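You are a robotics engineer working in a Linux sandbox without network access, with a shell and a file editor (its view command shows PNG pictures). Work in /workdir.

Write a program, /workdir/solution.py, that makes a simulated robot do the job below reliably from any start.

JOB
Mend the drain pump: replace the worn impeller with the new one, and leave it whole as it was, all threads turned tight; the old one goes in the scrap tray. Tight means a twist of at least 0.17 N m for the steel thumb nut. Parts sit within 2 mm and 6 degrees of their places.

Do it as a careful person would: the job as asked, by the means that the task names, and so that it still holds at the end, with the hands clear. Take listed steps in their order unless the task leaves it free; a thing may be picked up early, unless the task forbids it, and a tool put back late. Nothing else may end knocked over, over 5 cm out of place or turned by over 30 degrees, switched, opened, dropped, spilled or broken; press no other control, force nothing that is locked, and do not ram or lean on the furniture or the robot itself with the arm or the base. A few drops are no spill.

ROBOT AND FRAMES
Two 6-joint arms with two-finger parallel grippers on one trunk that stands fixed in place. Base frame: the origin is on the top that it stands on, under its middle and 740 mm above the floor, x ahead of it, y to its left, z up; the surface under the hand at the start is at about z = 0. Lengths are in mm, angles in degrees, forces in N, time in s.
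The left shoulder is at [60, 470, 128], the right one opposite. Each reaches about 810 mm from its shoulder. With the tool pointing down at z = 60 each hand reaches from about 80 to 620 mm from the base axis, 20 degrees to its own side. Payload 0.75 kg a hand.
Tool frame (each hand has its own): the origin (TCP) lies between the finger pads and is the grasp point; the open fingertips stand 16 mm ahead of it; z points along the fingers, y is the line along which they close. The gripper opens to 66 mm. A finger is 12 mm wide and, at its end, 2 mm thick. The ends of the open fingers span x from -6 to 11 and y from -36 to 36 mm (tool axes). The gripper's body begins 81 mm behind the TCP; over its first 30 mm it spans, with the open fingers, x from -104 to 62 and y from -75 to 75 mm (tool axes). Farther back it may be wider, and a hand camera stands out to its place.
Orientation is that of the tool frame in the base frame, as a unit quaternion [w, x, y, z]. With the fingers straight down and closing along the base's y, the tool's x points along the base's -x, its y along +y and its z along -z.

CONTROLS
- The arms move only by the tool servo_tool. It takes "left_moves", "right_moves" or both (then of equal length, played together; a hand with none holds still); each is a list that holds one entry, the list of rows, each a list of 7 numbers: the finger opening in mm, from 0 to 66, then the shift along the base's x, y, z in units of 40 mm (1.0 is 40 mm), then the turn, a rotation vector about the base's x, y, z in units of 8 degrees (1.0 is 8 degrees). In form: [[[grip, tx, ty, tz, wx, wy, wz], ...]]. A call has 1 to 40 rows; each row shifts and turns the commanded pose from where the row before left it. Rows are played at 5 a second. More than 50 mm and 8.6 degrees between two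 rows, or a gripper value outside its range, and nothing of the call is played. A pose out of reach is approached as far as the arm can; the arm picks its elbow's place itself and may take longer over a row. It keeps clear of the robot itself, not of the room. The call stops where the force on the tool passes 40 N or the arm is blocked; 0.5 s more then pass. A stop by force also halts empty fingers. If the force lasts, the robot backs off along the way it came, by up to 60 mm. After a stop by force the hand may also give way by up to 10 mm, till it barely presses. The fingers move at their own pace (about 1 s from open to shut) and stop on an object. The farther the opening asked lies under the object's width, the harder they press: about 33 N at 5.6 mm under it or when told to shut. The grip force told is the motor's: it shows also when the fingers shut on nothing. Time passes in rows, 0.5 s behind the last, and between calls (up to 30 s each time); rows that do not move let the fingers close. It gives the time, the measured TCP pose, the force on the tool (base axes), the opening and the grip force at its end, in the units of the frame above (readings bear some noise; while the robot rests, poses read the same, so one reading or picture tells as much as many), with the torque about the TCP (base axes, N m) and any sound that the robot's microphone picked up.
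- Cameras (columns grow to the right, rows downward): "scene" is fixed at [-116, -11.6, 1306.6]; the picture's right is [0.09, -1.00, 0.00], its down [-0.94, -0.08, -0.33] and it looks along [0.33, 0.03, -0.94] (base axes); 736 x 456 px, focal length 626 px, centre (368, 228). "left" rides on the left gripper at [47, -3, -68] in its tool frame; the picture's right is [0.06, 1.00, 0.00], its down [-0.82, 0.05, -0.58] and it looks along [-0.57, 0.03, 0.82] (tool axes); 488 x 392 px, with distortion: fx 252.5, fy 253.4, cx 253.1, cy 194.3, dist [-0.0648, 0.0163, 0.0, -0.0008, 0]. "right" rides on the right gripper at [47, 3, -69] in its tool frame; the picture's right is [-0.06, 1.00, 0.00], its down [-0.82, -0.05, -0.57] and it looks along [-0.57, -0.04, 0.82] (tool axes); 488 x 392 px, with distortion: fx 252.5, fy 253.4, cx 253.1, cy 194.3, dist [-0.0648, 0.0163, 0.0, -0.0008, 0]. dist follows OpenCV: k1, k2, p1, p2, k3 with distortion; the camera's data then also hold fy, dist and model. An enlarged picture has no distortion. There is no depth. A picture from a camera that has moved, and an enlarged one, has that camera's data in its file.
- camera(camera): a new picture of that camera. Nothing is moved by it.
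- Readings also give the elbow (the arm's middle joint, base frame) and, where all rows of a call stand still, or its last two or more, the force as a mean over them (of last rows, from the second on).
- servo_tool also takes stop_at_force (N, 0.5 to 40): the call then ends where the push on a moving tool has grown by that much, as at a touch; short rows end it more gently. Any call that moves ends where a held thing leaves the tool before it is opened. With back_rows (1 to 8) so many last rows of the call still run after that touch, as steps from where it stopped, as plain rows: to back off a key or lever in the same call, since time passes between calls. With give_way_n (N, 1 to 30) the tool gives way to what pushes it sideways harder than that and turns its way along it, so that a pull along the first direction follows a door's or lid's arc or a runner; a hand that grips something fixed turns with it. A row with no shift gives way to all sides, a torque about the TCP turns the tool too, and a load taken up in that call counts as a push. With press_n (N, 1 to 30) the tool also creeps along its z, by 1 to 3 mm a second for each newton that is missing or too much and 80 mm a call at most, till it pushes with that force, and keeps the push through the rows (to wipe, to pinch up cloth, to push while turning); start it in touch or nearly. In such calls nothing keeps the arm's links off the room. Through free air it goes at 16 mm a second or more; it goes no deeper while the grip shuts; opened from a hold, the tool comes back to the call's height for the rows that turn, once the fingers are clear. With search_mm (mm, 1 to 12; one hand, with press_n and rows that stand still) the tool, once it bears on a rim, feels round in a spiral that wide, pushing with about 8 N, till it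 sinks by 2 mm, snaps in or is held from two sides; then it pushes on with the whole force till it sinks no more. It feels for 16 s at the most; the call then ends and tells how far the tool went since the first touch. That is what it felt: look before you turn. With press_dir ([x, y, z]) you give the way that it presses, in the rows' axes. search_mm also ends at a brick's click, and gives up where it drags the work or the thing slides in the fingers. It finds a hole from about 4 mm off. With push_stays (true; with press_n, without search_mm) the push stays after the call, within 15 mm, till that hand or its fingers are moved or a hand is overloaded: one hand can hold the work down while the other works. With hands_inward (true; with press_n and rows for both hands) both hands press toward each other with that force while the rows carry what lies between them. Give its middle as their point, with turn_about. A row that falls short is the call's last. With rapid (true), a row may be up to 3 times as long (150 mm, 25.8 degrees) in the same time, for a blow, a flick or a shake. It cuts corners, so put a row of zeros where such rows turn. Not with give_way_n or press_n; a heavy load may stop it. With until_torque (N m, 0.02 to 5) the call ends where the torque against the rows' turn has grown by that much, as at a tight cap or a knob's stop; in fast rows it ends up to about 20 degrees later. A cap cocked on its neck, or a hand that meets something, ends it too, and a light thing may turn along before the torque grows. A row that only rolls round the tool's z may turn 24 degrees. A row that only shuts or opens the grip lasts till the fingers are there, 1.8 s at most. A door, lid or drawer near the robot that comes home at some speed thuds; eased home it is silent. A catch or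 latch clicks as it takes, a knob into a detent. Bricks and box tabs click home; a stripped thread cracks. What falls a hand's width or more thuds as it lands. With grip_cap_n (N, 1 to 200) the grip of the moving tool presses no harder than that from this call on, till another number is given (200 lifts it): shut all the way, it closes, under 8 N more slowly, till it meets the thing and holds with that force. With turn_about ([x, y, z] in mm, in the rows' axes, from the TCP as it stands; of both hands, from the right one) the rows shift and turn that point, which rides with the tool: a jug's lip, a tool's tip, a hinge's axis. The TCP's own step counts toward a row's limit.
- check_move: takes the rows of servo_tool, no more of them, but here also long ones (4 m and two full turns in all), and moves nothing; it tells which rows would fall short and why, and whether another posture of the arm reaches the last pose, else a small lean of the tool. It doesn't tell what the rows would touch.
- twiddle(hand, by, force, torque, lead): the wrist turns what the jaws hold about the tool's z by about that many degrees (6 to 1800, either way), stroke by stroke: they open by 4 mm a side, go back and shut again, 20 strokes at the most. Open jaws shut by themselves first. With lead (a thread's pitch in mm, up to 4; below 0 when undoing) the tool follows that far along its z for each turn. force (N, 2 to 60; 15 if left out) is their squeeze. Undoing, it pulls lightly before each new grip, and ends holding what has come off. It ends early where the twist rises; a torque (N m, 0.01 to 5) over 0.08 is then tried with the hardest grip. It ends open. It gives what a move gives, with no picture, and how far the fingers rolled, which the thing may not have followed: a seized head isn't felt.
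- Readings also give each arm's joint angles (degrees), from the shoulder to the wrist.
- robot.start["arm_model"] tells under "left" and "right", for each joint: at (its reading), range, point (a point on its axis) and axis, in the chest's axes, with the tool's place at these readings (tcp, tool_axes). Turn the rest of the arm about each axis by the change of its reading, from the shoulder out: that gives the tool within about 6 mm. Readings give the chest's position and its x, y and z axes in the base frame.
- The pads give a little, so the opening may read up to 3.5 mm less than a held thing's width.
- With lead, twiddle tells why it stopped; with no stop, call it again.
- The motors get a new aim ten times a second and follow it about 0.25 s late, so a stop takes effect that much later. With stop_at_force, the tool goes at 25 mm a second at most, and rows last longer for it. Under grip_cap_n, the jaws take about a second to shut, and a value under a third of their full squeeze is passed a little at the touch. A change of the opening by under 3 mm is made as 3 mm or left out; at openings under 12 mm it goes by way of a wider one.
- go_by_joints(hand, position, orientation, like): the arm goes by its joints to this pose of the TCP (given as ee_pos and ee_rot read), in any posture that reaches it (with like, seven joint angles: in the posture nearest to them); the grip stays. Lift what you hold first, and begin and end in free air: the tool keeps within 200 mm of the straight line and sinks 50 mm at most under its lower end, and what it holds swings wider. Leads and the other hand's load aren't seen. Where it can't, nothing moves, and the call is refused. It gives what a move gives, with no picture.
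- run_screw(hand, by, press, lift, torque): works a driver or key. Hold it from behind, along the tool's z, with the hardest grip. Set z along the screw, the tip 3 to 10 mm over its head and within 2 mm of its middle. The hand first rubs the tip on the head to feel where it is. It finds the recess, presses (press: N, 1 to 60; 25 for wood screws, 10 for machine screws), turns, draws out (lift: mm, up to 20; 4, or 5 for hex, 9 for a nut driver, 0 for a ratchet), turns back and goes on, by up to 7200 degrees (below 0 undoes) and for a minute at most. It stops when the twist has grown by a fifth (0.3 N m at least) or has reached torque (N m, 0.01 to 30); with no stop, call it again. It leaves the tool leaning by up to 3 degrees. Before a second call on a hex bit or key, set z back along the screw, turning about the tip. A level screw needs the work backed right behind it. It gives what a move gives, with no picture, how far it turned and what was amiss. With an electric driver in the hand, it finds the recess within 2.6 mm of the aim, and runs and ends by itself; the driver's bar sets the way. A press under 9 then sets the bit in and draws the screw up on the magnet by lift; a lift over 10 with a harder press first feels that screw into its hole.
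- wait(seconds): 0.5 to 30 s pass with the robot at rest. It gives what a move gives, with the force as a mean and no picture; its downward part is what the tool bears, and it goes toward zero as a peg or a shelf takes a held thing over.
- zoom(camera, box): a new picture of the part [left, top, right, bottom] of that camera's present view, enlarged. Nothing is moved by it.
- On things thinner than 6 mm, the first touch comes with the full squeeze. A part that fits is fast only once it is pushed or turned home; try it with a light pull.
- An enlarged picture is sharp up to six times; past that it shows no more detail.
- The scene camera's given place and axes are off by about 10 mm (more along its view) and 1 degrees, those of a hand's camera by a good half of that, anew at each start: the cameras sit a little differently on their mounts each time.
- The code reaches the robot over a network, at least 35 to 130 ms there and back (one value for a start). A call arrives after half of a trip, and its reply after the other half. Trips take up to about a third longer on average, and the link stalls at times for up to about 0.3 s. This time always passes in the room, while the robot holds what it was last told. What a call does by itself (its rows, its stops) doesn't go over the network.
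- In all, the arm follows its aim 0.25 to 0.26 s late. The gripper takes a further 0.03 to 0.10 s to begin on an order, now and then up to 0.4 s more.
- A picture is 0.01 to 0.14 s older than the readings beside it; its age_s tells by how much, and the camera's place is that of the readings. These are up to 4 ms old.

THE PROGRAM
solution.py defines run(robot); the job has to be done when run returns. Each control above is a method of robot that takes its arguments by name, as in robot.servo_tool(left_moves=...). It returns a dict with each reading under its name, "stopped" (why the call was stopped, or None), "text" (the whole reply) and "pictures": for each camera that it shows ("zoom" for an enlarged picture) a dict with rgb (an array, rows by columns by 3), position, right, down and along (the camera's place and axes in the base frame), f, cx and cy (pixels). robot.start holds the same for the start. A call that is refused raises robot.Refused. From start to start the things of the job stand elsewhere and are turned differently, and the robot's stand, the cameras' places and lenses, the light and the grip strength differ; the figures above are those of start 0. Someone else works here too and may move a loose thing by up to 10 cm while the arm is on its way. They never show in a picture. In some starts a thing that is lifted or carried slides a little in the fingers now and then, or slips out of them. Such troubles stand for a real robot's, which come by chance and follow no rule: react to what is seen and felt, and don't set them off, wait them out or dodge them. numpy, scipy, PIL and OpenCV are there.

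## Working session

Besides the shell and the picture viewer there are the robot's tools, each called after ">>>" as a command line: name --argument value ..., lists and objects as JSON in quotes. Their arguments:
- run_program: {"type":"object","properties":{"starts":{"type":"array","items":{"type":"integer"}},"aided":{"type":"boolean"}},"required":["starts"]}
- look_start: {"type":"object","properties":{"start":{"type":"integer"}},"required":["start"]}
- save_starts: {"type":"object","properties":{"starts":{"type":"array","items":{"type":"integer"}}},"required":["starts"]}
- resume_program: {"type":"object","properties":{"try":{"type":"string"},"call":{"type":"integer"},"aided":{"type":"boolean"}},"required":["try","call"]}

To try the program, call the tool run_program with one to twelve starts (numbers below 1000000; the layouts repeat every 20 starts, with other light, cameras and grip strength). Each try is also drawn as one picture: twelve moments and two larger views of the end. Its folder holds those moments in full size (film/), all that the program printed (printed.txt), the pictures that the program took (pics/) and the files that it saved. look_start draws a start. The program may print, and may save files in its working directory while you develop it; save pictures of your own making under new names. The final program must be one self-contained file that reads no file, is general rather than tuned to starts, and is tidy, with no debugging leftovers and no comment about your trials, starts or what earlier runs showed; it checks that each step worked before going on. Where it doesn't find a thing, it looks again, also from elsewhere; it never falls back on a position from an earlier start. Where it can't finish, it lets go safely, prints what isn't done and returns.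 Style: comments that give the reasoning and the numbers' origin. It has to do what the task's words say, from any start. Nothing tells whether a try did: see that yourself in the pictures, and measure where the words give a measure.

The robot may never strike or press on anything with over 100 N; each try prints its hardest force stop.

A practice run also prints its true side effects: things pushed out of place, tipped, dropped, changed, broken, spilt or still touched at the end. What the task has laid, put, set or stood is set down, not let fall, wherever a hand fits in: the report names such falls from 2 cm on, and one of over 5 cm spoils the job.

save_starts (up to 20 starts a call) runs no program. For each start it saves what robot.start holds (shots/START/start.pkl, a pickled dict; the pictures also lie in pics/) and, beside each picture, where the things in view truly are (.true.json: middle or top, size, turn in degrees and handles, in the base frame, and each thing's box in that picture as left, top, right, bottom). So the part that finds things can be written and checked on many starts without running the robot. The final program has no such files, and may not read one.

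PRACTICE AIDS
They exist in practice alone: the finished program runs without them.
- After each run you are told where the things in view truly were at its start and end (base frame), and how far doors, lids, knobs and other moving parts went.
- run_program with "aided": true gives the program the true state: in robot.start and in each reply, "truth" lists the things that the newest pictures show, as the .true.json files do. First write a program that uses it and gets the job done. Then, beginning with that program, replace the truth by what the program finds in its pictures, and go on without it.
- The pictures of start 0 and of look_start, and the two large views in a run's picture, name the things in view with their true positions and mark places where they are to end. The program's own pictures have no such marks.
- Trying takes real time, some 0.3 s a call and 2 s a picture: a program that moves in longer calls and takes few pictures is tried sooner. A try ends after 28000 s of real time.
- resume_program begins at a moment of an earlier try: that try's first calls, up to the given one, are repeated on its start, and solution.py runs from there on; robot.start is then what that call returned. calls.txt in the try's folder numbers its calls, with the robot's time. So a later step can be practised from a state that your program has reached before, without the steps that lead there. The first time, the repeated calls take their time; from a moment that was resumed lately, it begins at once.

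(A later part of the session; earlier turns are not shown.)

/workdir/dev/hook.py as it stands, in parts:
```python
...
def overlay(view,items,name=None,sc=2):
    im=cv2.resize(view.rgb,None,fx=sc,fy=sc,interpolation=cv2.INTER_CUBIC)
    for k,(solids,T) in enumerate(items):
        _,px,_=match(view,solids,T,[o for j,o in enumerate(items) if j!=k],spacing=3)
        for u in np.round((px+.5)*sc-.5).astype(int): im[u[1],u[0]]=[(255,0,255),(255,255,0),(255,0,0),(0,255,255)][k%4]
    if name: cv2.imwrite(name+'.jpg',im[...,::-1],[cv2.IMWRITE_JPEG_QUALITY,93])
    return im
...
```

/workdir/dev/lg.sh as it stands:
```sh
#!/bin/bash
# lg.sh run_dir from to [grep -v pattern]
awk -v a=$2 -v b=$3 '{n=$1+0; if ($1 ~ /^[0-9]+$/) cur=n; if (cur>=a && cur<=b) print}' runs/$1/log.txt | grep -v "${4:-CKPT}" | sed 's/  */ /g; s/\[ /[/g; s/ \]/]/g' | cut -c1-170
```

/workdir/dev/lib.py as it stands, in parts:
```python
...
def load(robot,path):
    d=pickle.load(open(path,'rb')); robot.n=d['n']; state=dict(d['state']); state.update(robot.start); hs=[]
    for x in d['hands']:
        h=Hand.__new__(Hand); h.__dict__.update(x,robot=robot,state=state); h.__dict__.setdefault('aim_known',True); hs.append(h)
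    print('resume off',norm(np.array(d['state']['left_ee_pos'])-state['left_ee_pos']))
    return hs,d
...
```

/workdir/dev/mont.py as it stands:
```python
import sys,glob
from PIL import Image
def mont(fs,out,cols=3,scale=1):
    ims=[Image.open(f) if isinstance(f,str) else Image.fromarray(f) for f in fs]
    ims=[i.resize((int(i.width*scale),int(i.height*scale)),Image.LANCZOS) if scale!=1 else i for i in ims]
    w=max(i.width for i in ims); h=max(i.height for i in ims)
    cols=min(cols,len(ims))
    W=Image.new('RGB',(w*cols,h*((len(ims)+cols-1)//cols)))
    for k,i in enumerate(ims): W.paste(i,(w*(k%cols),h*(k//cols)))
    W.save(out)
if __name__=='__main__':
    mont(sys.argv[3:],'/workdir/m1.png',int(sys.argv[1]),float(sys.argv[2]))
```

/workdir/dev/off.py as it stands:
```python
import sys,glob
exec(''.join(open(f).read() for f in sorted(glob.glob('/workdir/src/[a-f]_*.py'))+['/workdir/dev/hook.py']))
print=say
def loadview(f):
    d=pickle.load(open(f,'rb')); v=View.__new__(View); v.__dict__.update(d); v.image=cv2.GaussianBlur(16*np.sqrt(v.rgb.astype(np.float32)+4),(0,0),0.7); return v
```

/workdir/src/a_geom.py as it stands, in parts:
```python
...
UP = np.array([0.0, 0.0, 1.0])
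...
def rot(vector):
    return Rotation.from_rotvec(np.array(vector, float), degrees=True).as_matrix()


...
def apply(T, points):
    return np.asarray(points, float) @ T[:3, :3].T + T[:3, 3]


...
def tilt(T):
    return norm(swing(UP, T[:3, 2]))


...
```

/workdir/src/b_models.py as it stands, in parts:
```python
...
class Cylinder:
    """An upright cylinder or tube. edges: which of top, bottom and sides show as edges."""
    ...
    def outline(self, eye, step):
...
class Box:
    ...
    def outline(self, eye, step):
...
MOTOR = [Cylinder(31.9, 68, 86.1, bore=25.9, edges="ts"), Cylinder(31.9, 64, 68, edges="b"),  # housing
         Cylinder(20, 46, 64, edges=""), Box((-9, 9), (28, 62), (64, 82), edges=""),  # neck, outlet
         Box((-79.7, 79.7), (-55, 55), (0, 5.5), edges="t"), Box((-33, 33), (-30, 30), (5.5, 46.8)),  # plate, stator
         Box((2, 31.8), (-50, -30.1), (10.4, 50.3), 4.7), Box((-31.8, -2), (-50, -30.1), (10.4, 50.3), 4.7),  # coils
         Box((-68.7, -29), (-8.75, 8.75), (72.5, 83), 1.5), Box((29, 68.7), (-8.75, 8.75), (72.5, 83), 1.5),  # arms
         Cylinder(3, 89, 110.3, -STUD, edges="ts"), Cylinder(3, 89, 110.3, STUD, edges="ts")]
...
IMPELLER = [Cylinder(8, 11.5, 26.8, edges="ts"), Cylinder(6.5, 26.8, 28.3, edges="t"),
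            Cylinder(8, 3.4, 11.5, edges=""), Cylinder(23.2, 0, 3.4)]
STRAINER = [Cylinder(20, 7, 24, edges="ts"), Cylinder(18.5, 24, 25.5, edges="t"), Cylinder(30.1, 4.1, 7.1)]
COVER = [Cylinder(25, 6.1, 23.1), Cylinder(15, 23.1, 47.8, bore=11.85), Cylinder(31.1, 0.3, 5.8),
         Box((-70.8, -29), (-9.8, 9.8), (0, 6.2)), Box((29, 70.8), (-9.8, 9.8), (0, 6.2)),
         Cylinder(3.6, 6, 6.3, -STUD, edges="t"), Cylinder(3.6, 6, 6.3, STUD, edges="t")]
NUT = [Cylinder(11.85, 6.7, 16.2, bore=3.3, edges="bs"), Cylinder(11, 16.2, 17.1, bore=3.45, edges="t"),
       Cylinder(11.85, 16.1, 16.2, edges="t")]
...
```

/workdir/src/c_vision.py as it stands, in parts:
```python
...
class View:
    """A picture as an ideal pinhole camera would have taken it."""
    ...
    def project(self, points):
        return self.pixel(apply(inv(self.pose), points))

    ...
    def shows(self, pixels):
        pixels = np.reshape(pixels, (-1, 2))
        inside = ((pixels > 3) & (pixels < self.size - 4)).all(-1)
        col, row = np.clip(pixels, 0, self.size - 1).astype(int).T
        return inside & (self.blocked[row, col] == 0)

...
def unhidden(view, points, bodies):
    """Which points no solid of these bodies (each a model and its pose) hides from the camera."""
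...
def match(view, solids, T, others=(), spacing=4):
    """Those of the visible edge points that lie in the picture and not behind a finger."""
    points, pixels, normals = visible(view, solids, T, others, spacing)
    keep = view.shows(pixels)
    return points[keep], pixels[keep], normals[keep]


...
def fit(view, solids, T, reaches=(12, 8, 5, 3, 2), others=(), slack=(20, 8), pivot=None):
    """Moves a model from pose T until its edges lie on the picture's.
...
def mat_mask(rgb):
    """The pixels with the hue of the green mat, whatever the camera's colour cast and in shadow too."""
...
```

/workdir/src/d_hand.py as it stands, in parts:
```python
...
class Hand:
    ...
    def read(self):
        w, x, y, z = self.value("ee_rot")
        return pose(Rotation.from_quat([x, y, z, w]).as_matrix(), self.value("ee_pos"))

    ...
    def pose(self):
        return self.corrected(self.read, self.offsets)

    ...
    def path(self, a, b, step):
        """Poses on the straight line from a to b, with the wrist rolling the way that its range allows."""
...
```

```bash
cd /workdir; F="CKPT\|trim\|turn\|tray \["; echo "--15"; dev/lg.sh 032_start15 262 460 "$F" | cut -c1-140 | head -110; echo "--5"; dev/lg.sh 032_start5 328 360 "$F" | cut -c1-140; echo "--18"; dev/lg.sh 032_start18 300 345 "$F" | cut -c1-140
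```

```text
--15
262 399 loose worn impeller 0.9 0.9 [361.37 -258.63 5.02] [-3.1 -0.95 1.02]
=== STAGE 6 put_on new impeller 262 399
265 405 loose new impeller 0.9 0.9 [305.1 300.56 5.9] [-0.32 0.29 2.46]
265 405 grasp 0.0 0.0
267 407 loose new impeller 0.04 0.04 [305.35 301.44 5.94] [0.25 0.88 0.04]
MISHAP 267 the new impeller is not where it was do>put_on>fetch>take>reach_for>see
267 TRUE new 250 315 18 -101 0 | strainer 242 -135 13 -106 0 | cover 286 10 24 -103 0 | nut 362 136 9 9 0 | nut 209 67 9 11 0 | worn 363 -26
272 414 found 0.9 [396.65 -29.81 29.64] [396.71 -30.61 -0.72] -116.03 0.2
282 430 pump 0.89 [-0.11 0.59 -0.28] [0.07 -0.03 0.02]
282 430 fitted new impeller 0.41 [0.03 0.01 2.5] 0.03
285 436 loose new impeller 0.08 0.08 [398.92 289.04 4.08] [53.82 -11.52 0.08]
287 438 loose new impeller 0.33 0.33 [228.6 337. 3.85] [-56.5 1.8 -0.15]
289 440 loose new impeller 0.17 0.17 [270.75 215.64 4.06] [-14.35 -50.28 0.06]
291 442 loose new impeller 0.11 0.11 [452.95 285.91 3.91] [47.85 -14.65 -0.09]
293 444 loose new impeller 0.12 0.12 [409.58 335.7 4.21] [37.57 -39.17 0.21]
295 445 loose new impeller 0.0 0.0 [345.65 406.01 4.] [51. 6. 0.]
297 448 loose new impeller 0.4 0.4 [194.1 330.7 0.01] [-13.19 50.93 0.01]
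299 450 loose new impeller 0.17 0.17 [233.92 216.17 0.05] [-21.18 2.21 0.05]
301 452 loose new impeller 0.15 0.15 [315.06 204.51 0.03] [-20.94 -0.94 0.03]
303 453 loose new impeller 0.27 0.27 [399.03 233.98 3.9] [2.57 -25.91 -0.1]
305 456 loose new impeller 0.56 0.56 [277.48 15.11 0.53] [-24.29 -48.97 0.53]
307 459 loose new impeller 0.45 0.45 [26.06 -1.19 0.41] [8.9 -41.35 0.41]
 [309 servo_tool] right hand out of reach, approached as far as the arm can: row 16 (row 16: the arm would meet the robot's body; short by 2
310 467 loose new impeller 0.53 0.53 [12.81 17.54 0.25] [-5.57 27.22 0.25]
312 472 loose new impeller 0.33 0.33 [536.64 -162.4 0.06] [-44.97 30.07 0.06]
314 474 loose new impeller 0.18 0.18 [392.83 -342.73 -0.11] [-41. 36.57 -0.11]
MISHAP 314 the new impeller is not to be found standing on the table do>recover>find_loose
314 TRUE new 212 326 18 -103 0 | strainer 242 -135 13 -106 0 | cover 286 10 24 -103 0 | nut 362 136 9 9 0 | nut 209 67 9 11 0 | worn 363 -26
319 481 found 0.88 [396.66 -29.9 29.72] [396.64 -30.46 -0.5] -116.02 0.24
329 497 pump 0.87 [0.15 0.62 -0.08] [0.04 -0.04 0.03]
329 497 fitted new impeller 0.4 [0.02 0.02 4.94] 0.02
332 503 loose new impeller 0.15 0.15 [403.48 294.2 4.36] [58.38 -6.36 0.36]
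334 505 loose new impeller 0.26 0.26 [229.17 335.86 3.62] [-55.94 0.66 -0.38]
336 506 loose new impeller 0.18 0.18 [266.92 215.52 4.] [-18.18 -50.4 0.]
338 508 loose new impeller 0.13 0.13 [453.78 293.73 3.94] [48.68 -6.83 -0.06]
340 510 loose new impeller 0.11 0.11 [409.18 334.65 4.23] [37.16 -40.22 0.23]
342 512 loose new impeller 0.0 0.0 [347.15 404.51 0.] [52.5 4.5 0.]
344 514 loose new impeller 0.44 0.44 [209.26 328.17 1.56] [1.97 48.4 1.56]
346 516 loose new impeller 0.16 0.16 [239.53 215.06 0.05] [-15.57 1.1 0.05]
348 518 loose new impeller 0.17 0.17 [283.82 211.24 0.09] [-52.19 5.79 0.09]
350 520 loose new impeller 0.16 0.16 [445.42 271.94 3.92] [48.96 12.06 -0.08]
352 523 loose new impeller 0.5 0.5 [277.31 15.38 0.67] [-22.86 -46.32 0.67]
354 526 loose new impeller 0.45 0.45 [26.44 -2.81 0.11] [9.35 -45. 0.11]
357 534 loose new impeller 0.4 0.4 [10.04 21.41 -0.03] [-8.11 32.87 -0.03]
359 539 loose new impeller 0.31 0.31 [536.72 -162.34 -0.43] [-42.98 24.12 -0.43]
361 541 loose new impeller 0.11 0.11 [394.81 -353.27 0.19] [-45.46 24.09 0.19]
MISHAP 361 the new impeller is not to be found standing on the table do>recover>find_loose
361 TRUE new 212 326 18 -103 0 | cover 286 10 24 -103 0 | nut 362 136 9 9 0 | nut 209 67 9 11 0 | worn 363 -262 18 -134 0
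366 548 found 0.89 [396.86 -29.78 29.92] [396.89 -30.39 -0.52] -116.02 0.3
376 564 pump 0.87 [-0.06 0.47 -0.13] [-0.01 -0.02 0.02]
376 564 fitted new impeller 0.43 [0.02 -0. 2.73] 0.05
379 570 loose new impeller 0.1 0.1 [399.76 291.1 4.14] [54.66 -9.46 0.14]
381 572 loose new impeller 0.26 0.26 [228.51 332.79 3.74] [-56.6 -2.41 -0.26]
383 573 loose new impeller 0.19 0.19 [292.54 212.26 4.02] [7.44 -53.66 0.02]
385 575 loose new impeller 0.17 0.17 [448.32 290.77 3.83] [43.21 -9.79 -0.17]
387 577 loose new impeller 0.12 0.12 [410.04 337.55 4.24] [38.03 -37.33 0.24]
389 579 loose new impeller 0.0 0.0 [344.15 403.01 4.] [49.5 3. 0.]
391 582 loose new impeller 0.43 0.43 [209.05 327.8 1.36] [1.76 48.03 1.36]
393 584 loose new impeller 0.14 0.14 [206.69 219.9 0.] [-48.41 5.94 0.]
395 585 loose new impeller 0.14 0.14 [292.65 207.68 0.01] [-43.36 2.22 0.01]
397 587 loose new impeller 0.12 0.12 [450.12 265.3 4.02] [53.67 5.41 0.02]
399 590 loose new impeller 0.47 0.47 [292.15 9.19 0.41] [-8.42 -54.52 0.41]
401 593 loose new impeller 0.47 0.47 [26.89 -2.49 -0.34] [10.42 -45.03 -0.34]
404 601 loose new impeller 0.4 0.4 [20.34 26.09 -0.61] [1.6 35.29 -0.61]
406 606 loose new impeller 0.3 0.3 [536.75 -162.68 -0.47] [-42.82 24.36 -0.47]
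408 609 loose new impeller 0.22 0.22 [395.13 -339.68 0.14] [-39.66 38.48 0.14]
MISHAP 408 the new impeller is not to be found standing on the table do>recover>find_loose
408 TRUE new 212 326 18 -103 0 | strainer 242 -135 13 -106 0 | cover 286 10 24 -103 0 | nut 362 136 9 9 0 | nut 209 67 9 11 0 | worn 363 -26
413 616 found 0.89 [396.86 -29.93 29.87] [396.77 -30.2 -0.72] -116.01 0.37
423 631 pump 0.88 [-0.06 0.34 -0.03] [0. -0.03 -0.]
423 631 fitted new impeller 0.37 [0.02 -0.01 2.4] 0.03
426 637 loose new impeller 0.06 0.06 [397.65 294.89 4.24] [52.55 -5.67 0.24]
428 639 loose new impeller 0.26 0.26 [229.27 335.86 -0.11] [-55.84 0.66 -0.11]
430 640 loose new impeller 0.18 0.18 [264.5 216.19 3.98] [-20.6 -49.73 -0.02]
432 642 loose new impeller 0.14 0.14 [453.03 286.94 3.92] [47.93 -13.62 -0.08]
434 644 loose new impeller 0.11 0.11 [409.78 339.64 4.24] [37.77 -35.23 0.24]
436 646 loose new impeller 0.0 0.0 [348.65 406.01 4.] [54. 6. -0.]
438 648 loose new impeller 0.67 0.67 [209.27 328.26 1.48] [1.99 48.49 1.48]
438 TRUE new 212 326 18 -103 0 | cover 286 10 24 -103 0 | nut 362 136 9 9 0 | nut 209 67 9 11 0 | worn 363 -262 18 -134 0
438 648 plan [366. -260. 0.] [('thumb', 'left', None), ('thumb', 'right', None), ('cover', 'right', None), ('strai', 'right', None), ('worn 
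440 651 loose new impeller 0.89 0.89 [209.15 328.3 5.99] [-0.13 0.04 4.51]
440 651 grasp 0.0 0.0
443 653 loose new impeller 0.87 0.87 [209.21 328.04 5.57] [0.07 -0.26 -0.42]
447 657 held 0.88 [-0.04 0.01 10.12] [0.11 -0.29 0.]
449 662 held 0.82 [0.04 0.03 10.15] [0.14 -0.12 0.]
450 663 down 12.36 [-0.3 -0.2 0.8]
451 664 down 1.06 [1. -0.7 7.4]
454 667 loose new impeller 0.85 0.85 [164.35 1.84 1.09] [0.05 0.57 1.09]
457 676 loose new impeller 0.85 0.85 [163.62 2.46 2.1] [-0.73 0.62 1.01]
457 676 grasp -0.0 0.0
--5
331 491 pump 0.7 [-1.07 -2.01 -0.36] [0.9 -0.85 -0.49]
339 501 missed 0.0
MISHAP 339 the fingers miss the strainer do>put_on>fetch>take
339 TRUE new 293 -25 82 -125 1 | cover 177 -1 24 -89 0 | nut 376 100 9 19 0 | nut 163 -139 9 12 0
344 510 found 0.78 [289.94 -26.25 29.83] [290.98 -26.65 -0.6] -102.1 0.09
354 524 pump 0.93 [-1.48 0.46 0.32] [0.03 0.09 0.03]
354 524 fitted strainer 0.62 [2.17 -0.77 2.88] 0.73
356 528 loose strainer 0.94 0.94 [445.31 -335.09 -1.06] [-6.87 -5.39 -1.06]
356 TRUE new 293 -25 82 -125 1 | strainer 450 -334 13 -137 0 | cover 177 -1 24 -89 0 | nut 376 100 9 19 0 | nut 163 -139 9 12 0 | worn 336 -
356 528 plan [334. -266. 0.] [('thumb', 'left', None), ('thumb', 'right', None), ('cover', 'right', None), ('strai', 'right', None), ('worn 
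358 531 loose strainer 0.96 0.96 [444.87 -334.75 -1.36] [-0.44 0.35 -0.31]
358 531 grasp 45.0 0.0
360 532 loose strainer 0.86 0.86 [444.86 -334.71 -1.16] [-0.01 0.04 0.21]
--18
304 460 lined 5 16.66 [0.57 0.1 0.] [-0.3 -0.36 0.07] [0.5 -1.8 1.1]
305 464 ease 8.08 [0.45 -0.68] [0.1 -1.9 1.5] 7 -1.58 0
306 469 ease 2.77 [0.42 -0.67] [-0.1 0. 1.3] 7 0.11 0
307 474 ease 1.11 [0.6 0.16] [-1.9 1.8 8.2] 6.77 5.22 0
308 478 ease -0.56 [0.22 0.66] [-1.1 2.1 13.1] 5.11 8.67 0
309 483 ease -0.56 [0.04 0.1] [-1.9 2.9 13.] 0 8.67 1
310 488 ease -0.56 [-0.05 0.1] [-0.9 1.8 11.8] 0 8.67 2
314 492 pump 0.8 [0.09 -0.1 0.09] [0.01 0.09 -0.05]
314 492 fitted new impeller 0.63 [0.03 0.09 1.3] 0.02
MISHAP 314 the new impeller does not sit right do>put_on
314 TRUE new 289 71 82 -130 0 | strainer 249 -49 13 -51 0 | cover 346 390 28 3 0 | nut 145 88 9 74 0 | nut 544 347 9 118 0 | worn 408 -215 1
319 501 found 0.82 [294.16 70.99 29.68] [293.04 71.6 -0.46] -41.1 0.3
329 516 pump 0.82 [1.13 -0.49 -0.24] [-0. 0.1 0.15]
329 516 fitted new impeller 0.68 [0.02 0.11 1.41] 0.04
329 516 aside [0.18 0.16 0.]
329 TRUE new 289 71 82 -130 0 | strainer 249 -49 13 -51 0 | cover 346 390 28 3 0 | nut 145 88 9 74 0 | nut 544 347 9 118 0 | worn 408 -215 1
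329 516 plan [410. -208. 0.] [('thumb', 'left', None), ('thumb', 'left', None), ('cover', 'left', None), ('strai', 'left', None), ('worn ', 
=== STAGE 7 put_on strainer 329 516
331 519 loose strainer 0.89 0.89 [254.58 -48.11 -0.55] [-0.15 -0.01 0.01]
331 519 grasp -0.0 0.0
336 522 loose strainer 0.88 0.88 [254.66 -48.16 -0.4] [0.07 -0.06 0.15]
341 528 held 0.86 [-0.05 -0.01 8.21] [0.28 0.12 -0.]
343 531 pump 0.79 [0.08 0.35 -0.15] [-0.13 -0.19 0.01]
344 531 held 0.83 [-0.39 0.03 8.72] [-0.15 0.33 0.]
```

```bash
cd /workdir && dev/lg.sh 032_start5 310 339 "CKPT\|tray \[" | cut -c1-140; ls runs/032_start5/v | grep jpg | awk -F_ '$1>=310 && $1<=356' | tr '\n' ' '; python3 dev/mont.py 4 1 runs/032_start15/v/0287_loose.jpg runs/032_start15/v/0297_loose.jpg runs/032_start15/v/0438_loose.jpg runs/032_start15/v/0440_loose.jpg runs/032_start18/v/0314_fitted.jpg runs/032_start5/v/0331_pump.jpg runs/032_start5/v/0354_fitted.jpg runs/032_start5/v/0339_missed.jpg
```

```text
310 464 loose strainer 0.05 0.05 [476.6 -258.52 -1.43] [0. -1.43 -0.17]
MISHAP 310 the strainer is not where it was do>put_on>fetch>take>reach_for>see
310 TRUE new 293 -25 82 -125 1 | strainer 450 -334 13 -137 0 | cover 177 -1 24 -89 0 | nut 376 100 9 19 0 | nut 163 -139 9 12 0 | worn 336 -
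315 472 found 0.9 [290.28 -26.36 30.11] [290.99 -26.99 -1.] -102.1 0.02
325 487 pump 0.89 [-1.14 0.82 0.11] [0.01 0.05 0.01]
325 487 fitted strainer 0.68 [1.99 -0.63 2.53] 0.39
325 TRUE new 293 -25 82 -125 1 | strainer 450 -334 13 -137 0 | cover 177 -1 24 -89 0 | nut 376 100 9 19 0 | nut 163 -139 9 12 0 | worn 336 -
325 487 plan [334. -268. 0.] [('thumb', 'left', None), ('thumb', 'right', None), ('cover', 'right', None), ('strai', 'right', None), ('worn 
327 488 pump 0.73 [-0.39 0.43 0.06] [-0.04 -0.09 -0.01]
327 488 grasp 0.0 0.0
330 491 trim 2 [-0.35 1.41 0.44] [1.15 -0.41 0.12]
331 491 pump 0.7 [-1.07 -2.01 -0.36] [0.9 -0.85 -0.49]
337 497 trim 5 [-0.28 -1.01 -1.35] [0.22 -0.16 -0.01]
339 501 missed 0.0
MISHAP 339 the fingers miss the strainer do>put_on>fetch>take
339 TRUE new 293 -25 82 -125 1 | cover 177 -1 24 -89 0 | nut 376 100 9 19 0 | nut 163 -139 9 12 0
0310_loose.jpg 0315_found.jpg 0323_tray.jpg 0323_trayx.jpg 0323_trayxx.jpg 0323_trayxxx.jpg 0325_fitted.jpg 0325_pump.jpg 0327_pump.jpg 0331_pump.jpg 0339_missed.jpg 0344_found.jpg 0352_tray.jpg 0352_trayx.jpg 0352_trayxx.jpg 0352_trayxxx.jpg 0354_fitted.jpg 0354_pump.jpg 0356_loose.jpg 
```

View /workdir/m1.png

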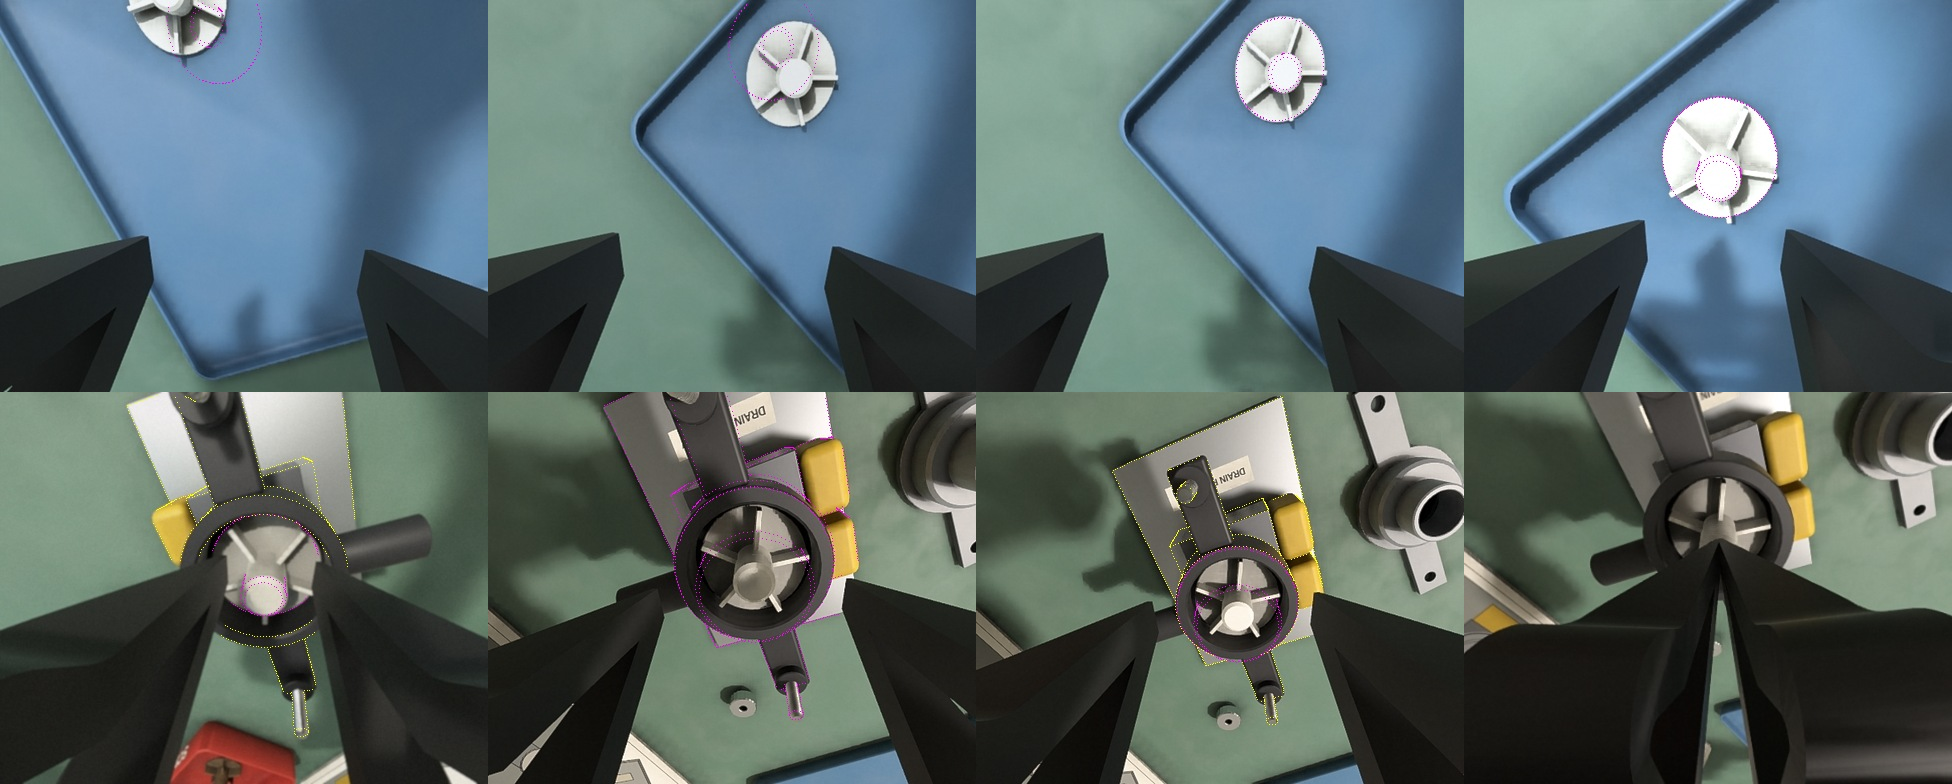

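```bash
cd /workdir && cat dev/t10.py; cat > dev/c1.py <<'E'
exec(open('/workdir/dev/off.py').read())
import re,collections
S={'worn':IMPELLER,'new':IMPELLER,'strainer':STRAINER,'cover':COVER,'thumb':NUT}
out=collections.defaultdict(list)
for run in sorted(glob.glob('runs/03[012]_*')):
    for l in open(run+'/log.txt'):
        m=re.match(r'(\d+) \d+ (loose|fitted) (\w+)( nut| impeller)? ([\d.]+)',l)
        if not m or float(m[5])<0.72: continue
        f='%s/v/%04d_%s.pkl'%(run,int(m[1]),m[2])
        if not os.path.exists(f): continue
        d=pickle.load(open(f,'rb')); v=View.__new__(View); v.__dict__.update(d); T=d['poses'][0]
        pts=np.vstack([s.middle+0.7*(p-s.middle) for s in S[m[3]] for p,_ in s.outline(1000*UP,3)])
        w=apply(T,pts)
        if m[2]=='fitted': w=w[unhidden(v,w,[(MOTOR,d['poses'][1])])]
        px=v.project(w); px=px[v.shows(px)].astype(int)
        if len(px)<10: continue
        c=v.rgb[px[:,1],px[:,0]].astype(float)+3
        mm=mat_mask(v.rgb)&(v.blocked==0); mat=np.median(v.rgb[mm],0)+3 if mm.sum()>500 else np.full(3,np.nan)
        out[m[3],m[2]].append([np.median(c[:,1]/c[:,0]),np.median(c[:,2]/c[:,0]),np.median(c[:,2]/c[:,1]),np.median(c.max(1)),mat[1]/mat[0],mat[2]/mat[0],mat[1]])
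for k,x in sorted(out.items()):
    x=np.array(x); print(k,len(x),'\n  lo',np.nanpercentile(x,1,0),'\n  hi',np.nanpercentile(x,99,0))
E
python3 dev/c1.py; python3 - <<'E'
import pickle,json
print(json.load(open('/workdir/shots/0/pics/000_scene.true.json'))[:2] if 0 else '')
import glob
f=glob.glob('/workdir/shots/0/**/*scene.true.json',recursive=True)[0]; d=json.load(open(f)); print(d if isinstance(d,dict) and 0 else str(d)[:700])
E
```

```text
exec(open('/workdir/dev/off.py').read())
def replan(run,i):
    class R: start=pickle.load(open('/workdir/shots/%d/start.pkl'%(i%20),'rb'))
    job=Job(R()); d=pickle.load(open(run+'/ck_0.pkl','rb')); job.pump=d['job']['pump']; vs=[loadview(f) for f in sorted(glob.glob(run+'/v/*_tray*.pkl'))[:4]]; P=(job.pump_solids(),job.pump); job.table=Table(vs,P)
    job.tray=best(find_tray(v,(320,-250),250,[P]) for v in vs)[0]; t=time.time()
    try: job.plan()
    except Trouble as e: print(i,e)
    print(i,'%.1f s'%(time.time()-t)); return job
if __name__=='__main__':
    ims=[]; note=lambda *a,**k:0
    for run in sys.argv[1:]:
        i=int(run.split('start')[1]); job=replan(run,i)
        map_picture(job,'/tmp/m'); im=cv2.imread('/tmp/m.png'); cv2.putText(im,str(i),(5,310),0,.8,(255,255,255),2); ims.append(im if len(sys.argv)<10 else cv2.resize(im,None,fx=.7,fy=.7,interpolation=cv2.INTER_AREA))
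    n=2 if len(sys.argv)<10 else 4
    ims+=[0*ims[0]]*(-len(ims)%n); cv2.imwrite('/workdir/m1.png',np.vstack([np.hstack(ims[k:k+n]) for k in range(0,len(ims),n)]))
('cover', 'fitted') 16 
  lo [  0.99   0.95   0.89  77.33   1.18   0.93 121.15] 
  hi [  1.16   1.25   1.09 177.4    1.37   1.25 167.05]
('cover', 'loose') 57 
  lo [ 0.99  0.92  0.89 56.12  1.15  0.92 89.24] 
  hi [  1.16   1.24   1.1  197.2    1.37   1.28 181.44]
('new', 'fitted') 28 
  lo [  0.97   0.85   0.84 117.     1.18   0.92 100.89] 
  hi [  1.09   1.08   1.01 193.19   1.38   1.25 150.  ]
('new', 'loose') 90 
  lo [  0.96   0.85   0.85 115.     1.19   0.92  92.  ] 
  hi [  1.1    1.09   1.   258.     1.38   1.28 188.22]
('strainer', 'fitted') 16 
  lo [  2.15   1.89   0.85  79.2    1.18   0.94 112.65] 
  hi [  2.79   2.83   1.03 202.85   1.37   1.25 149.7 ]
('strainer', 'loose') 55 
  lo [ 2.    1.79  0.85 73.54  1.17  0.92 86.62] 
  hi [  2.75   2.75   1.02 216.46   1.38   1.28 182.11]
('thumb', 'fitted') 600 
  lo [  0.97   0.83   0.82  69.     1.16   0.92 113.  ] 
  hi [  1.15   1.16   1.01 139.     1.36   1.27 176.  ]
('thumb', 'loose') 89 
  lo [ 0.96  0.84  0.82 75.04  1.16  0.93 74.2 ] 
  hi [  1.15   1.18   1.03 219.72   1.38   1.28 177.76]
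('worn', 'loose') 55 
  lo [ 0.76  0.49  0.64 47.7   1.11  0.92 99.88] 
  hi [  0.91   0.72   0.8  134.3    1.35   1.26 176.  ]

{'time_s': 0.0, 'things': [{'name': 'pump motor', 'centre': [369.0, -5.0, 56.0], 'size': [160.0, 117.0, 111.0], 'yaw': -48.0, 'tilt': 0, 'foot_top_z': [0.0, 111.0], 'box': [339, 183, 425, 259]}, {'name': 'new impeller', 'centre': [316.0, 343.0, 18.0], 'size': [47.0, 45.0, 28.0], 'yaw': -96.0, 'tilt': 0, 'foot_top_z': [4.0, 32.0], 'box': [213, 217, 234, 236]}, {'name': 'lint strainer', 'centre': [366.0, -7.0, 95.0], 'size': [60.0, 60.0, 25.0], 'yaw': -48.0, 'tilt': 0, 'foot_top_z': [82.0, 107.0], 'box': [379, 197, 389, 203]}, {'name': 'pump cover', 'centre': [366.0, -7.0, 113.0], 'size': [142.0, 62.0, 48.0], 'yaw': -48.0, 'tilt': 0, 'foot_top_z': [89.0, 137.0], 'box': [354, 188, 413, 227]}, {
```

```bash
cd /workdir && cp runs/032_start12/ck_end.pkl runs/032_start12/ck_0.pkl && python3 dev/t10.py runs/032_start12 runs/032_start15 runs/032_start18 runs/032_start13
```

```text
12 there is no free place for the worn impeller
12 24.2 s
15 0.2 s
18 0.3 s
13 0.6 s
```

View /workdir/m1.png

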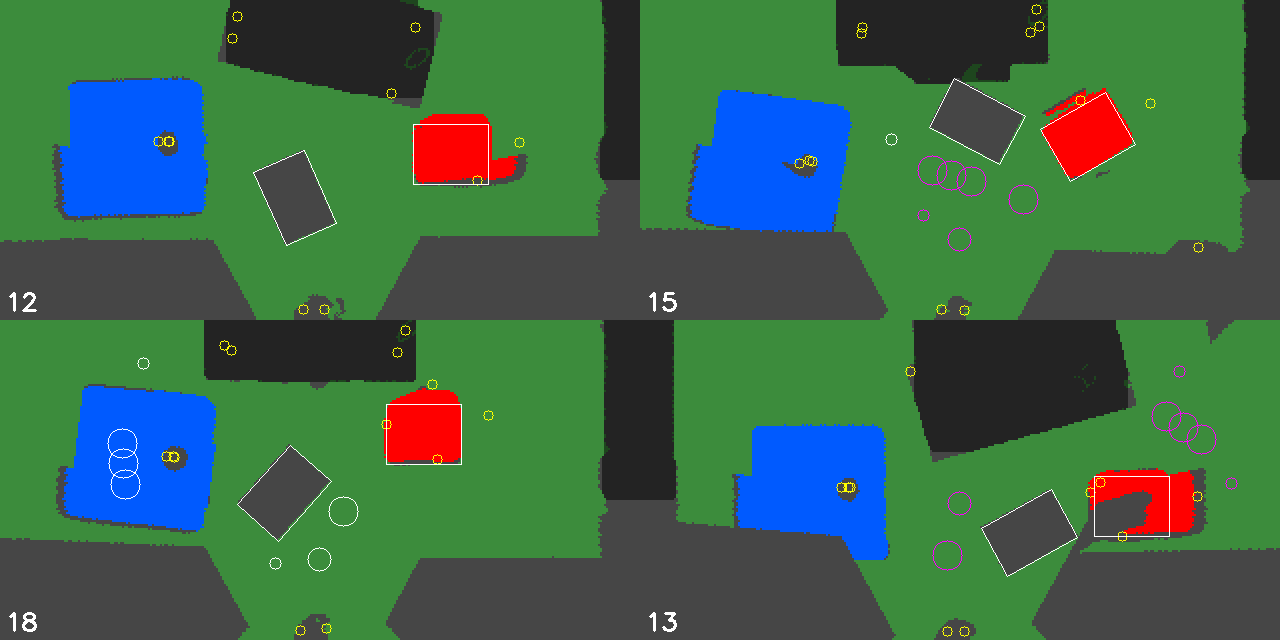

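```bash
cd /workdir && for p in "thumb nut" cover strainer "new impeller"; do echo -n "$p: "; grep -h "fitted $p" runs/03[012]_*/log.txt | sed "s/.*fitted $p //" | awk '{print $1}' | sort -n | head -12 | tr '\n' ' '; echo; done; echo -n "held: "; grep -h " held " runs/03[12]_*/log.txt | grep -v "\[.*servo" | awk '{print $4}' | sort -n | head -12 | tr '\n' ' '; echo; echo -n "pump: ";  grep -h " pump 0" runs/03[12]_*/log.txt | awk '{print $4}' | sort -n | head -12 | tr '\n' ' '; echo; grep "TRUTH\|STAGE" runs/032_start17/log.txt | sed 's/  */ /g' | cut -c1-120; grep -c "TRUTH" runs/032_*/log.txt; grep -h "tight" runs/03[12]*/log.txt | awk '{print $4}' | sort -n | tr '\n' ' '
```

```text
thumb nut: 0.19 0.23 0.3 0.35 0.38 0.42 0.49 0.53 0.54 0.55 0.56 0.8 
cover: 0.32 0.41 0.42 0.79 0.83 0.83 0.83 0.84 0.86 0.86 0.86 0.87 
strainer: 0.49 0.62 0.68 0.83 0.88 0.89 0.89 0.89 0.91 0.92 0.92 0.92 
new impeller: 0.37 0.4 0.41 0.43 0.47 0.63 0.68 0.75 0.78 0.83 0.85 0.85 
held: 0.66 0.67 0.68 0.68 0.68 0.68 0.69 0.69 0.69 0.69 0.69 0.7 
pump: 0.7 0.7 0.73 0.73 0.73 0.73 0.74 0.74 0.74 0.74 0.74 0.74 
=== STAGE 0 find_spare new impeller 42 70
=== STAGE 1 set_aside thumb nut 44 74
=== STAGE 2 set_aside thumb nut 107 177
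125 TRUTH pump motor [375. 42. 56. -79. 0.] -> [384. 46. 56. -71. 0.]
141 TRUTH pump motor [384. 46. 56. -71. 0.] -> [388. 43. 56. -70. 0.]
143 TRUTH pump motor [388. 43. 56. -70. 0.] -> [389. 39. 56. -71. 0.]
176 TRUTH pump motor [389. 39. 56. -71. 0.] -> [398. 37. 56. -65. 0.]
=== STAGE 3 set_aside cover 201 322
=== STAGE 4 set_aside strainer 225 350
=== STAGE 5 scrap worn impeller 247 371
=== STAGE 6 put_on new impeller 290 432
=== STAGE 7 put_on strainer 316 477
=== STAGE 8 put_on cover 347 508
=== STAGE 9 screw_on thumb nut 376 538
406 TRUTH pump motor [398. 37. 56. -65. 0.] -> [395. 40. 56. -64. 0.]
=== STAGE 10 screw_on thumb nut 482 670
=== STAGE 11 scrap worn impeller 643 856
runs/032_start12/log.txt:0
runs/032_start13/log.txt:1
runs/032_start15/log.txt:2
runs/032_start16/log.txt:2
runs/032_start17/log.txt:5
runs/032_start18/log.txt:0
runs/032_start19/log.txt:0
runs/032_start5/log.txt:0
0.29 0.29 0.29 0.29 0.29 0.3 0.3 0.3 0.3 0.3 0.3 0.31 0.31 0.31 0.31 0.32 0.32 0.32 0.32 0.32 0.33 0.33 0.33 0.35 0.37 
```

```bash
cd /workdir && dev/lg.sh 032_start17 107 180 "CKPT" | cut -c1-120 | head -75
```

```text
107 177 loose thumb nut 0.86 0.86 [160.42 91.47 1.89] [0.1 1.07 1.89]
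=== STAGE 2 set_aside thumb nut 107 177
110 186 pump 0.92 [-0.02 -2.92 0.31] [0.16 0.09 1.63]
110 186 grasp 0.0 0.0
113 188 trim 2 [1.13 0.54 0.03] [1.1 -0.78 0.04]
114 188 pump 0.94 [-0.19 0. 0.31] [0.05 -0.01 0.01]
117 191 trim 2 [-0.63 -1.23 -0.73] [0.01 -0.19 -0.18]
120 198 turn -330 22.4 -0.06 [0.7 2.3 0.3]
122 201 pump 0.95 [-0.57 -1.64 -0.21] [-0.04 -0. -0.82]
122 201 fitted thumb nut 0.94 [-0.02 0.14 0.95] 0.09
125 TRUTH pump motor [375. 42. 56. -79. 0.] -> [384. 46. 56. -71. 0.]
 [125 servo_tool] stopped in row 8 (right hand): the held thing left the tool; the commanded pose is now the measured on
125 208 turn -330 0.0 -0.03 [-1.8 -2.1 -0.9]
127 209 pump 0.92 [9.18 4.15 -0.1] [0.17 -0.23 7.71]
127 209 fitted thumb nut 0.95 [0.09 0.34 1.76] 0.07
 [130 servo_tool] right hand out of reach, approached as far as the arm can: row 1 (row 1: the arm is stretched; short b
131 214 trim 3 [1.64 2.29 -2.3] [-0.3 0.21 0.87]
133 220 turn -330 23.1 -0.05 [0.2 4. 5.3]
135 222 pump 0.92 [0.32 -0.22 0.46] [-0.02 0.06 -0.21]
135 222 fitted thumb nut 0.95 [0.03 0.24 2.21] 0.24
 [136 servo_tool] right hand out of reach, approached as far as the arm can: row 7 (row 7: the arm is stretched; short b
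138 230 turn -330 22.8 -0.05 [-3.6 -2.6 0.6]
140 233 pump 0.89 [0.26 -3.36 -0.15] [0.06 0.02 -1.3]
140 233 fitted thumb nut 0.95 [-0.26 0.29 2.68] 0.34
141 TRUTH pump motor [384. 46. 56. -71. 0.] -> [388. 43. 56. -70. 0.]
143 TRUTH pump motor [388. 43. 56. -70. 0.] -> [389. 39. 56. -71. 0.]
143 240 turn -330 22.8 -0.04 [-4.3 -4.3 -0.7]
145 243 pump 0.9 [4.9 -3.91 0.13] [-0.06 0.1 2.]
145 243 fitted thumb nut 0.97 [-0.13 0.28 3.87] 0.15
 [147 servo_tool] right hand out of reach, approached as far as the arm can: row 1 (row 1: the arm is stretched; short b
 [148 servo_tool] right hand out of reach, approached as far as the arm can: row 1 (row 1: the arm is stretched; short b
 [150 servo_tool] right hand out of reach, approached as far as the arm can: row 1 (row 1: the arm is stretched; short b
152 250 trim 5 [1.87 1.78 -1.01] [-0.68 0.35 0.6]
 [154 servo_tool] right hand out of reach, approached as far as the arm can: row 14 (row 14: the arm is stretched; short
154 255 turn -330 22.8 -0.07 [0.4 2.9 4.6]
156 258 pump 0.89 [0.41 0.39 -0.32] [-0.3 0.22 -0.12]
156 258 fitted thumb nut 0.93 [-0.01 -0. 3.9] 0.31
159 266 turn -330 22.8 -0.07 [-3.1 -3.6 -2.1]
161 268 pump 0.81 [-0.31 -2.09 -0.53] [0. 0.36 -1.19]
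161 268 fitted thumb nut 0.92 [-0.37 -0.27 4.67] 0.59
163 271 trim 1 [0.43 0.63 -1.87] [0.07 -0.35 0.45]
165 276 turn -330 22.8 -0.03 [-2. -1.4 -1.6]
167 279 pump 0.83 [-0.09 0.2 0.44] [0.08 -0.03 -0.06]
167 279 fitted thumb nut 0.92 [0.02 -0.23 5.54] 0.51
170 286 turn -330 22.8 -0.02 [-3.3 -2.7 -1.6]
172 288 pump 0.83 [0.04 0.01 -0.57] [0.05 -0. -0.01]
172 288 fitted thumb nut 0.93 [-0.38 -0.36 5.57] 0.4
174 292 trim 1 [0.47 1.03 -2.12] [0. 0.01 0.43]
176 TRUTH pump motor [389. 39. 56. -71. 0.] -> [398. 37. 56. -65. 0.]
 [176 servo_tool] stopped in row 7 (right hand): the held thing left the tool; the commanded pose is now the measured on
176 297 turn -330 8.8 -0.04 [-0.2 0.4 1.1]
178 298 pump 0.93 [9.05 0.05 0.65] [0.23 -0.39 7.46]
178 298 fitted thumb nut 0.97 [-0.45 -0.05 6.19] 0.11
```

```bash
cd /workdir && mkdir -p old/src5 && cp src/*.py old/src5/ && cat > dev/c2.py <<'E'
exec(open('/workdir/dev/off.py').read())
N=[Cylinder(11.85, 7.3, 16.2, bore=3.3, edges="bs"), Cylinder(11, 16.2, 17.1, bore=3.45, edges="t"),Cylinder(11.85, 16.1, 16.2, edges="t"),
   Cylinder(7,0.5,6.7,bore=3.3,edges="bs"),Cylinder(6.4,0,0.5,bore=4.1,edges="b")]
ims=[]
for f in ['0532_loose','0534_loose','0536_loose']:
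    v=loadview('runs/031_start11/v/%s.pkl'%f); T=pose(rot([180,0,0]),(298.2,229.9,17.1))
    T,s=fit(v,N,T,(12,8,5,3,2),slack=(5,5,2,1,1,5)); print(T[:3,3],tilt(T),s)
    im=overlay(v,[(N,T)],sc=4); c=(v.project(apply(T,8*UP))*4).astype(int); r=int(v.f*4*18/norm(v.pose[:3,3]-T[:3,3]))
    ims.append(cv2.resize(im[c[1]-r:c[1]+r,c[0]-r:c[0]+r],(500,500),interpolation=cv2.INTER_AREA))
cv2.imwrite('m1.png',np.hstack(ims)[...,::-1])
E
python3 dev/c2.py
```

```text
[298.65 230.33  15.99] 179.38592274978305 0.8842975206611571
[298.34 230.14  16.41] 179.54461987143492 0.877906976744186
[298.23 229.91  17.46] 179.762001275628 0.8808864265927978
```

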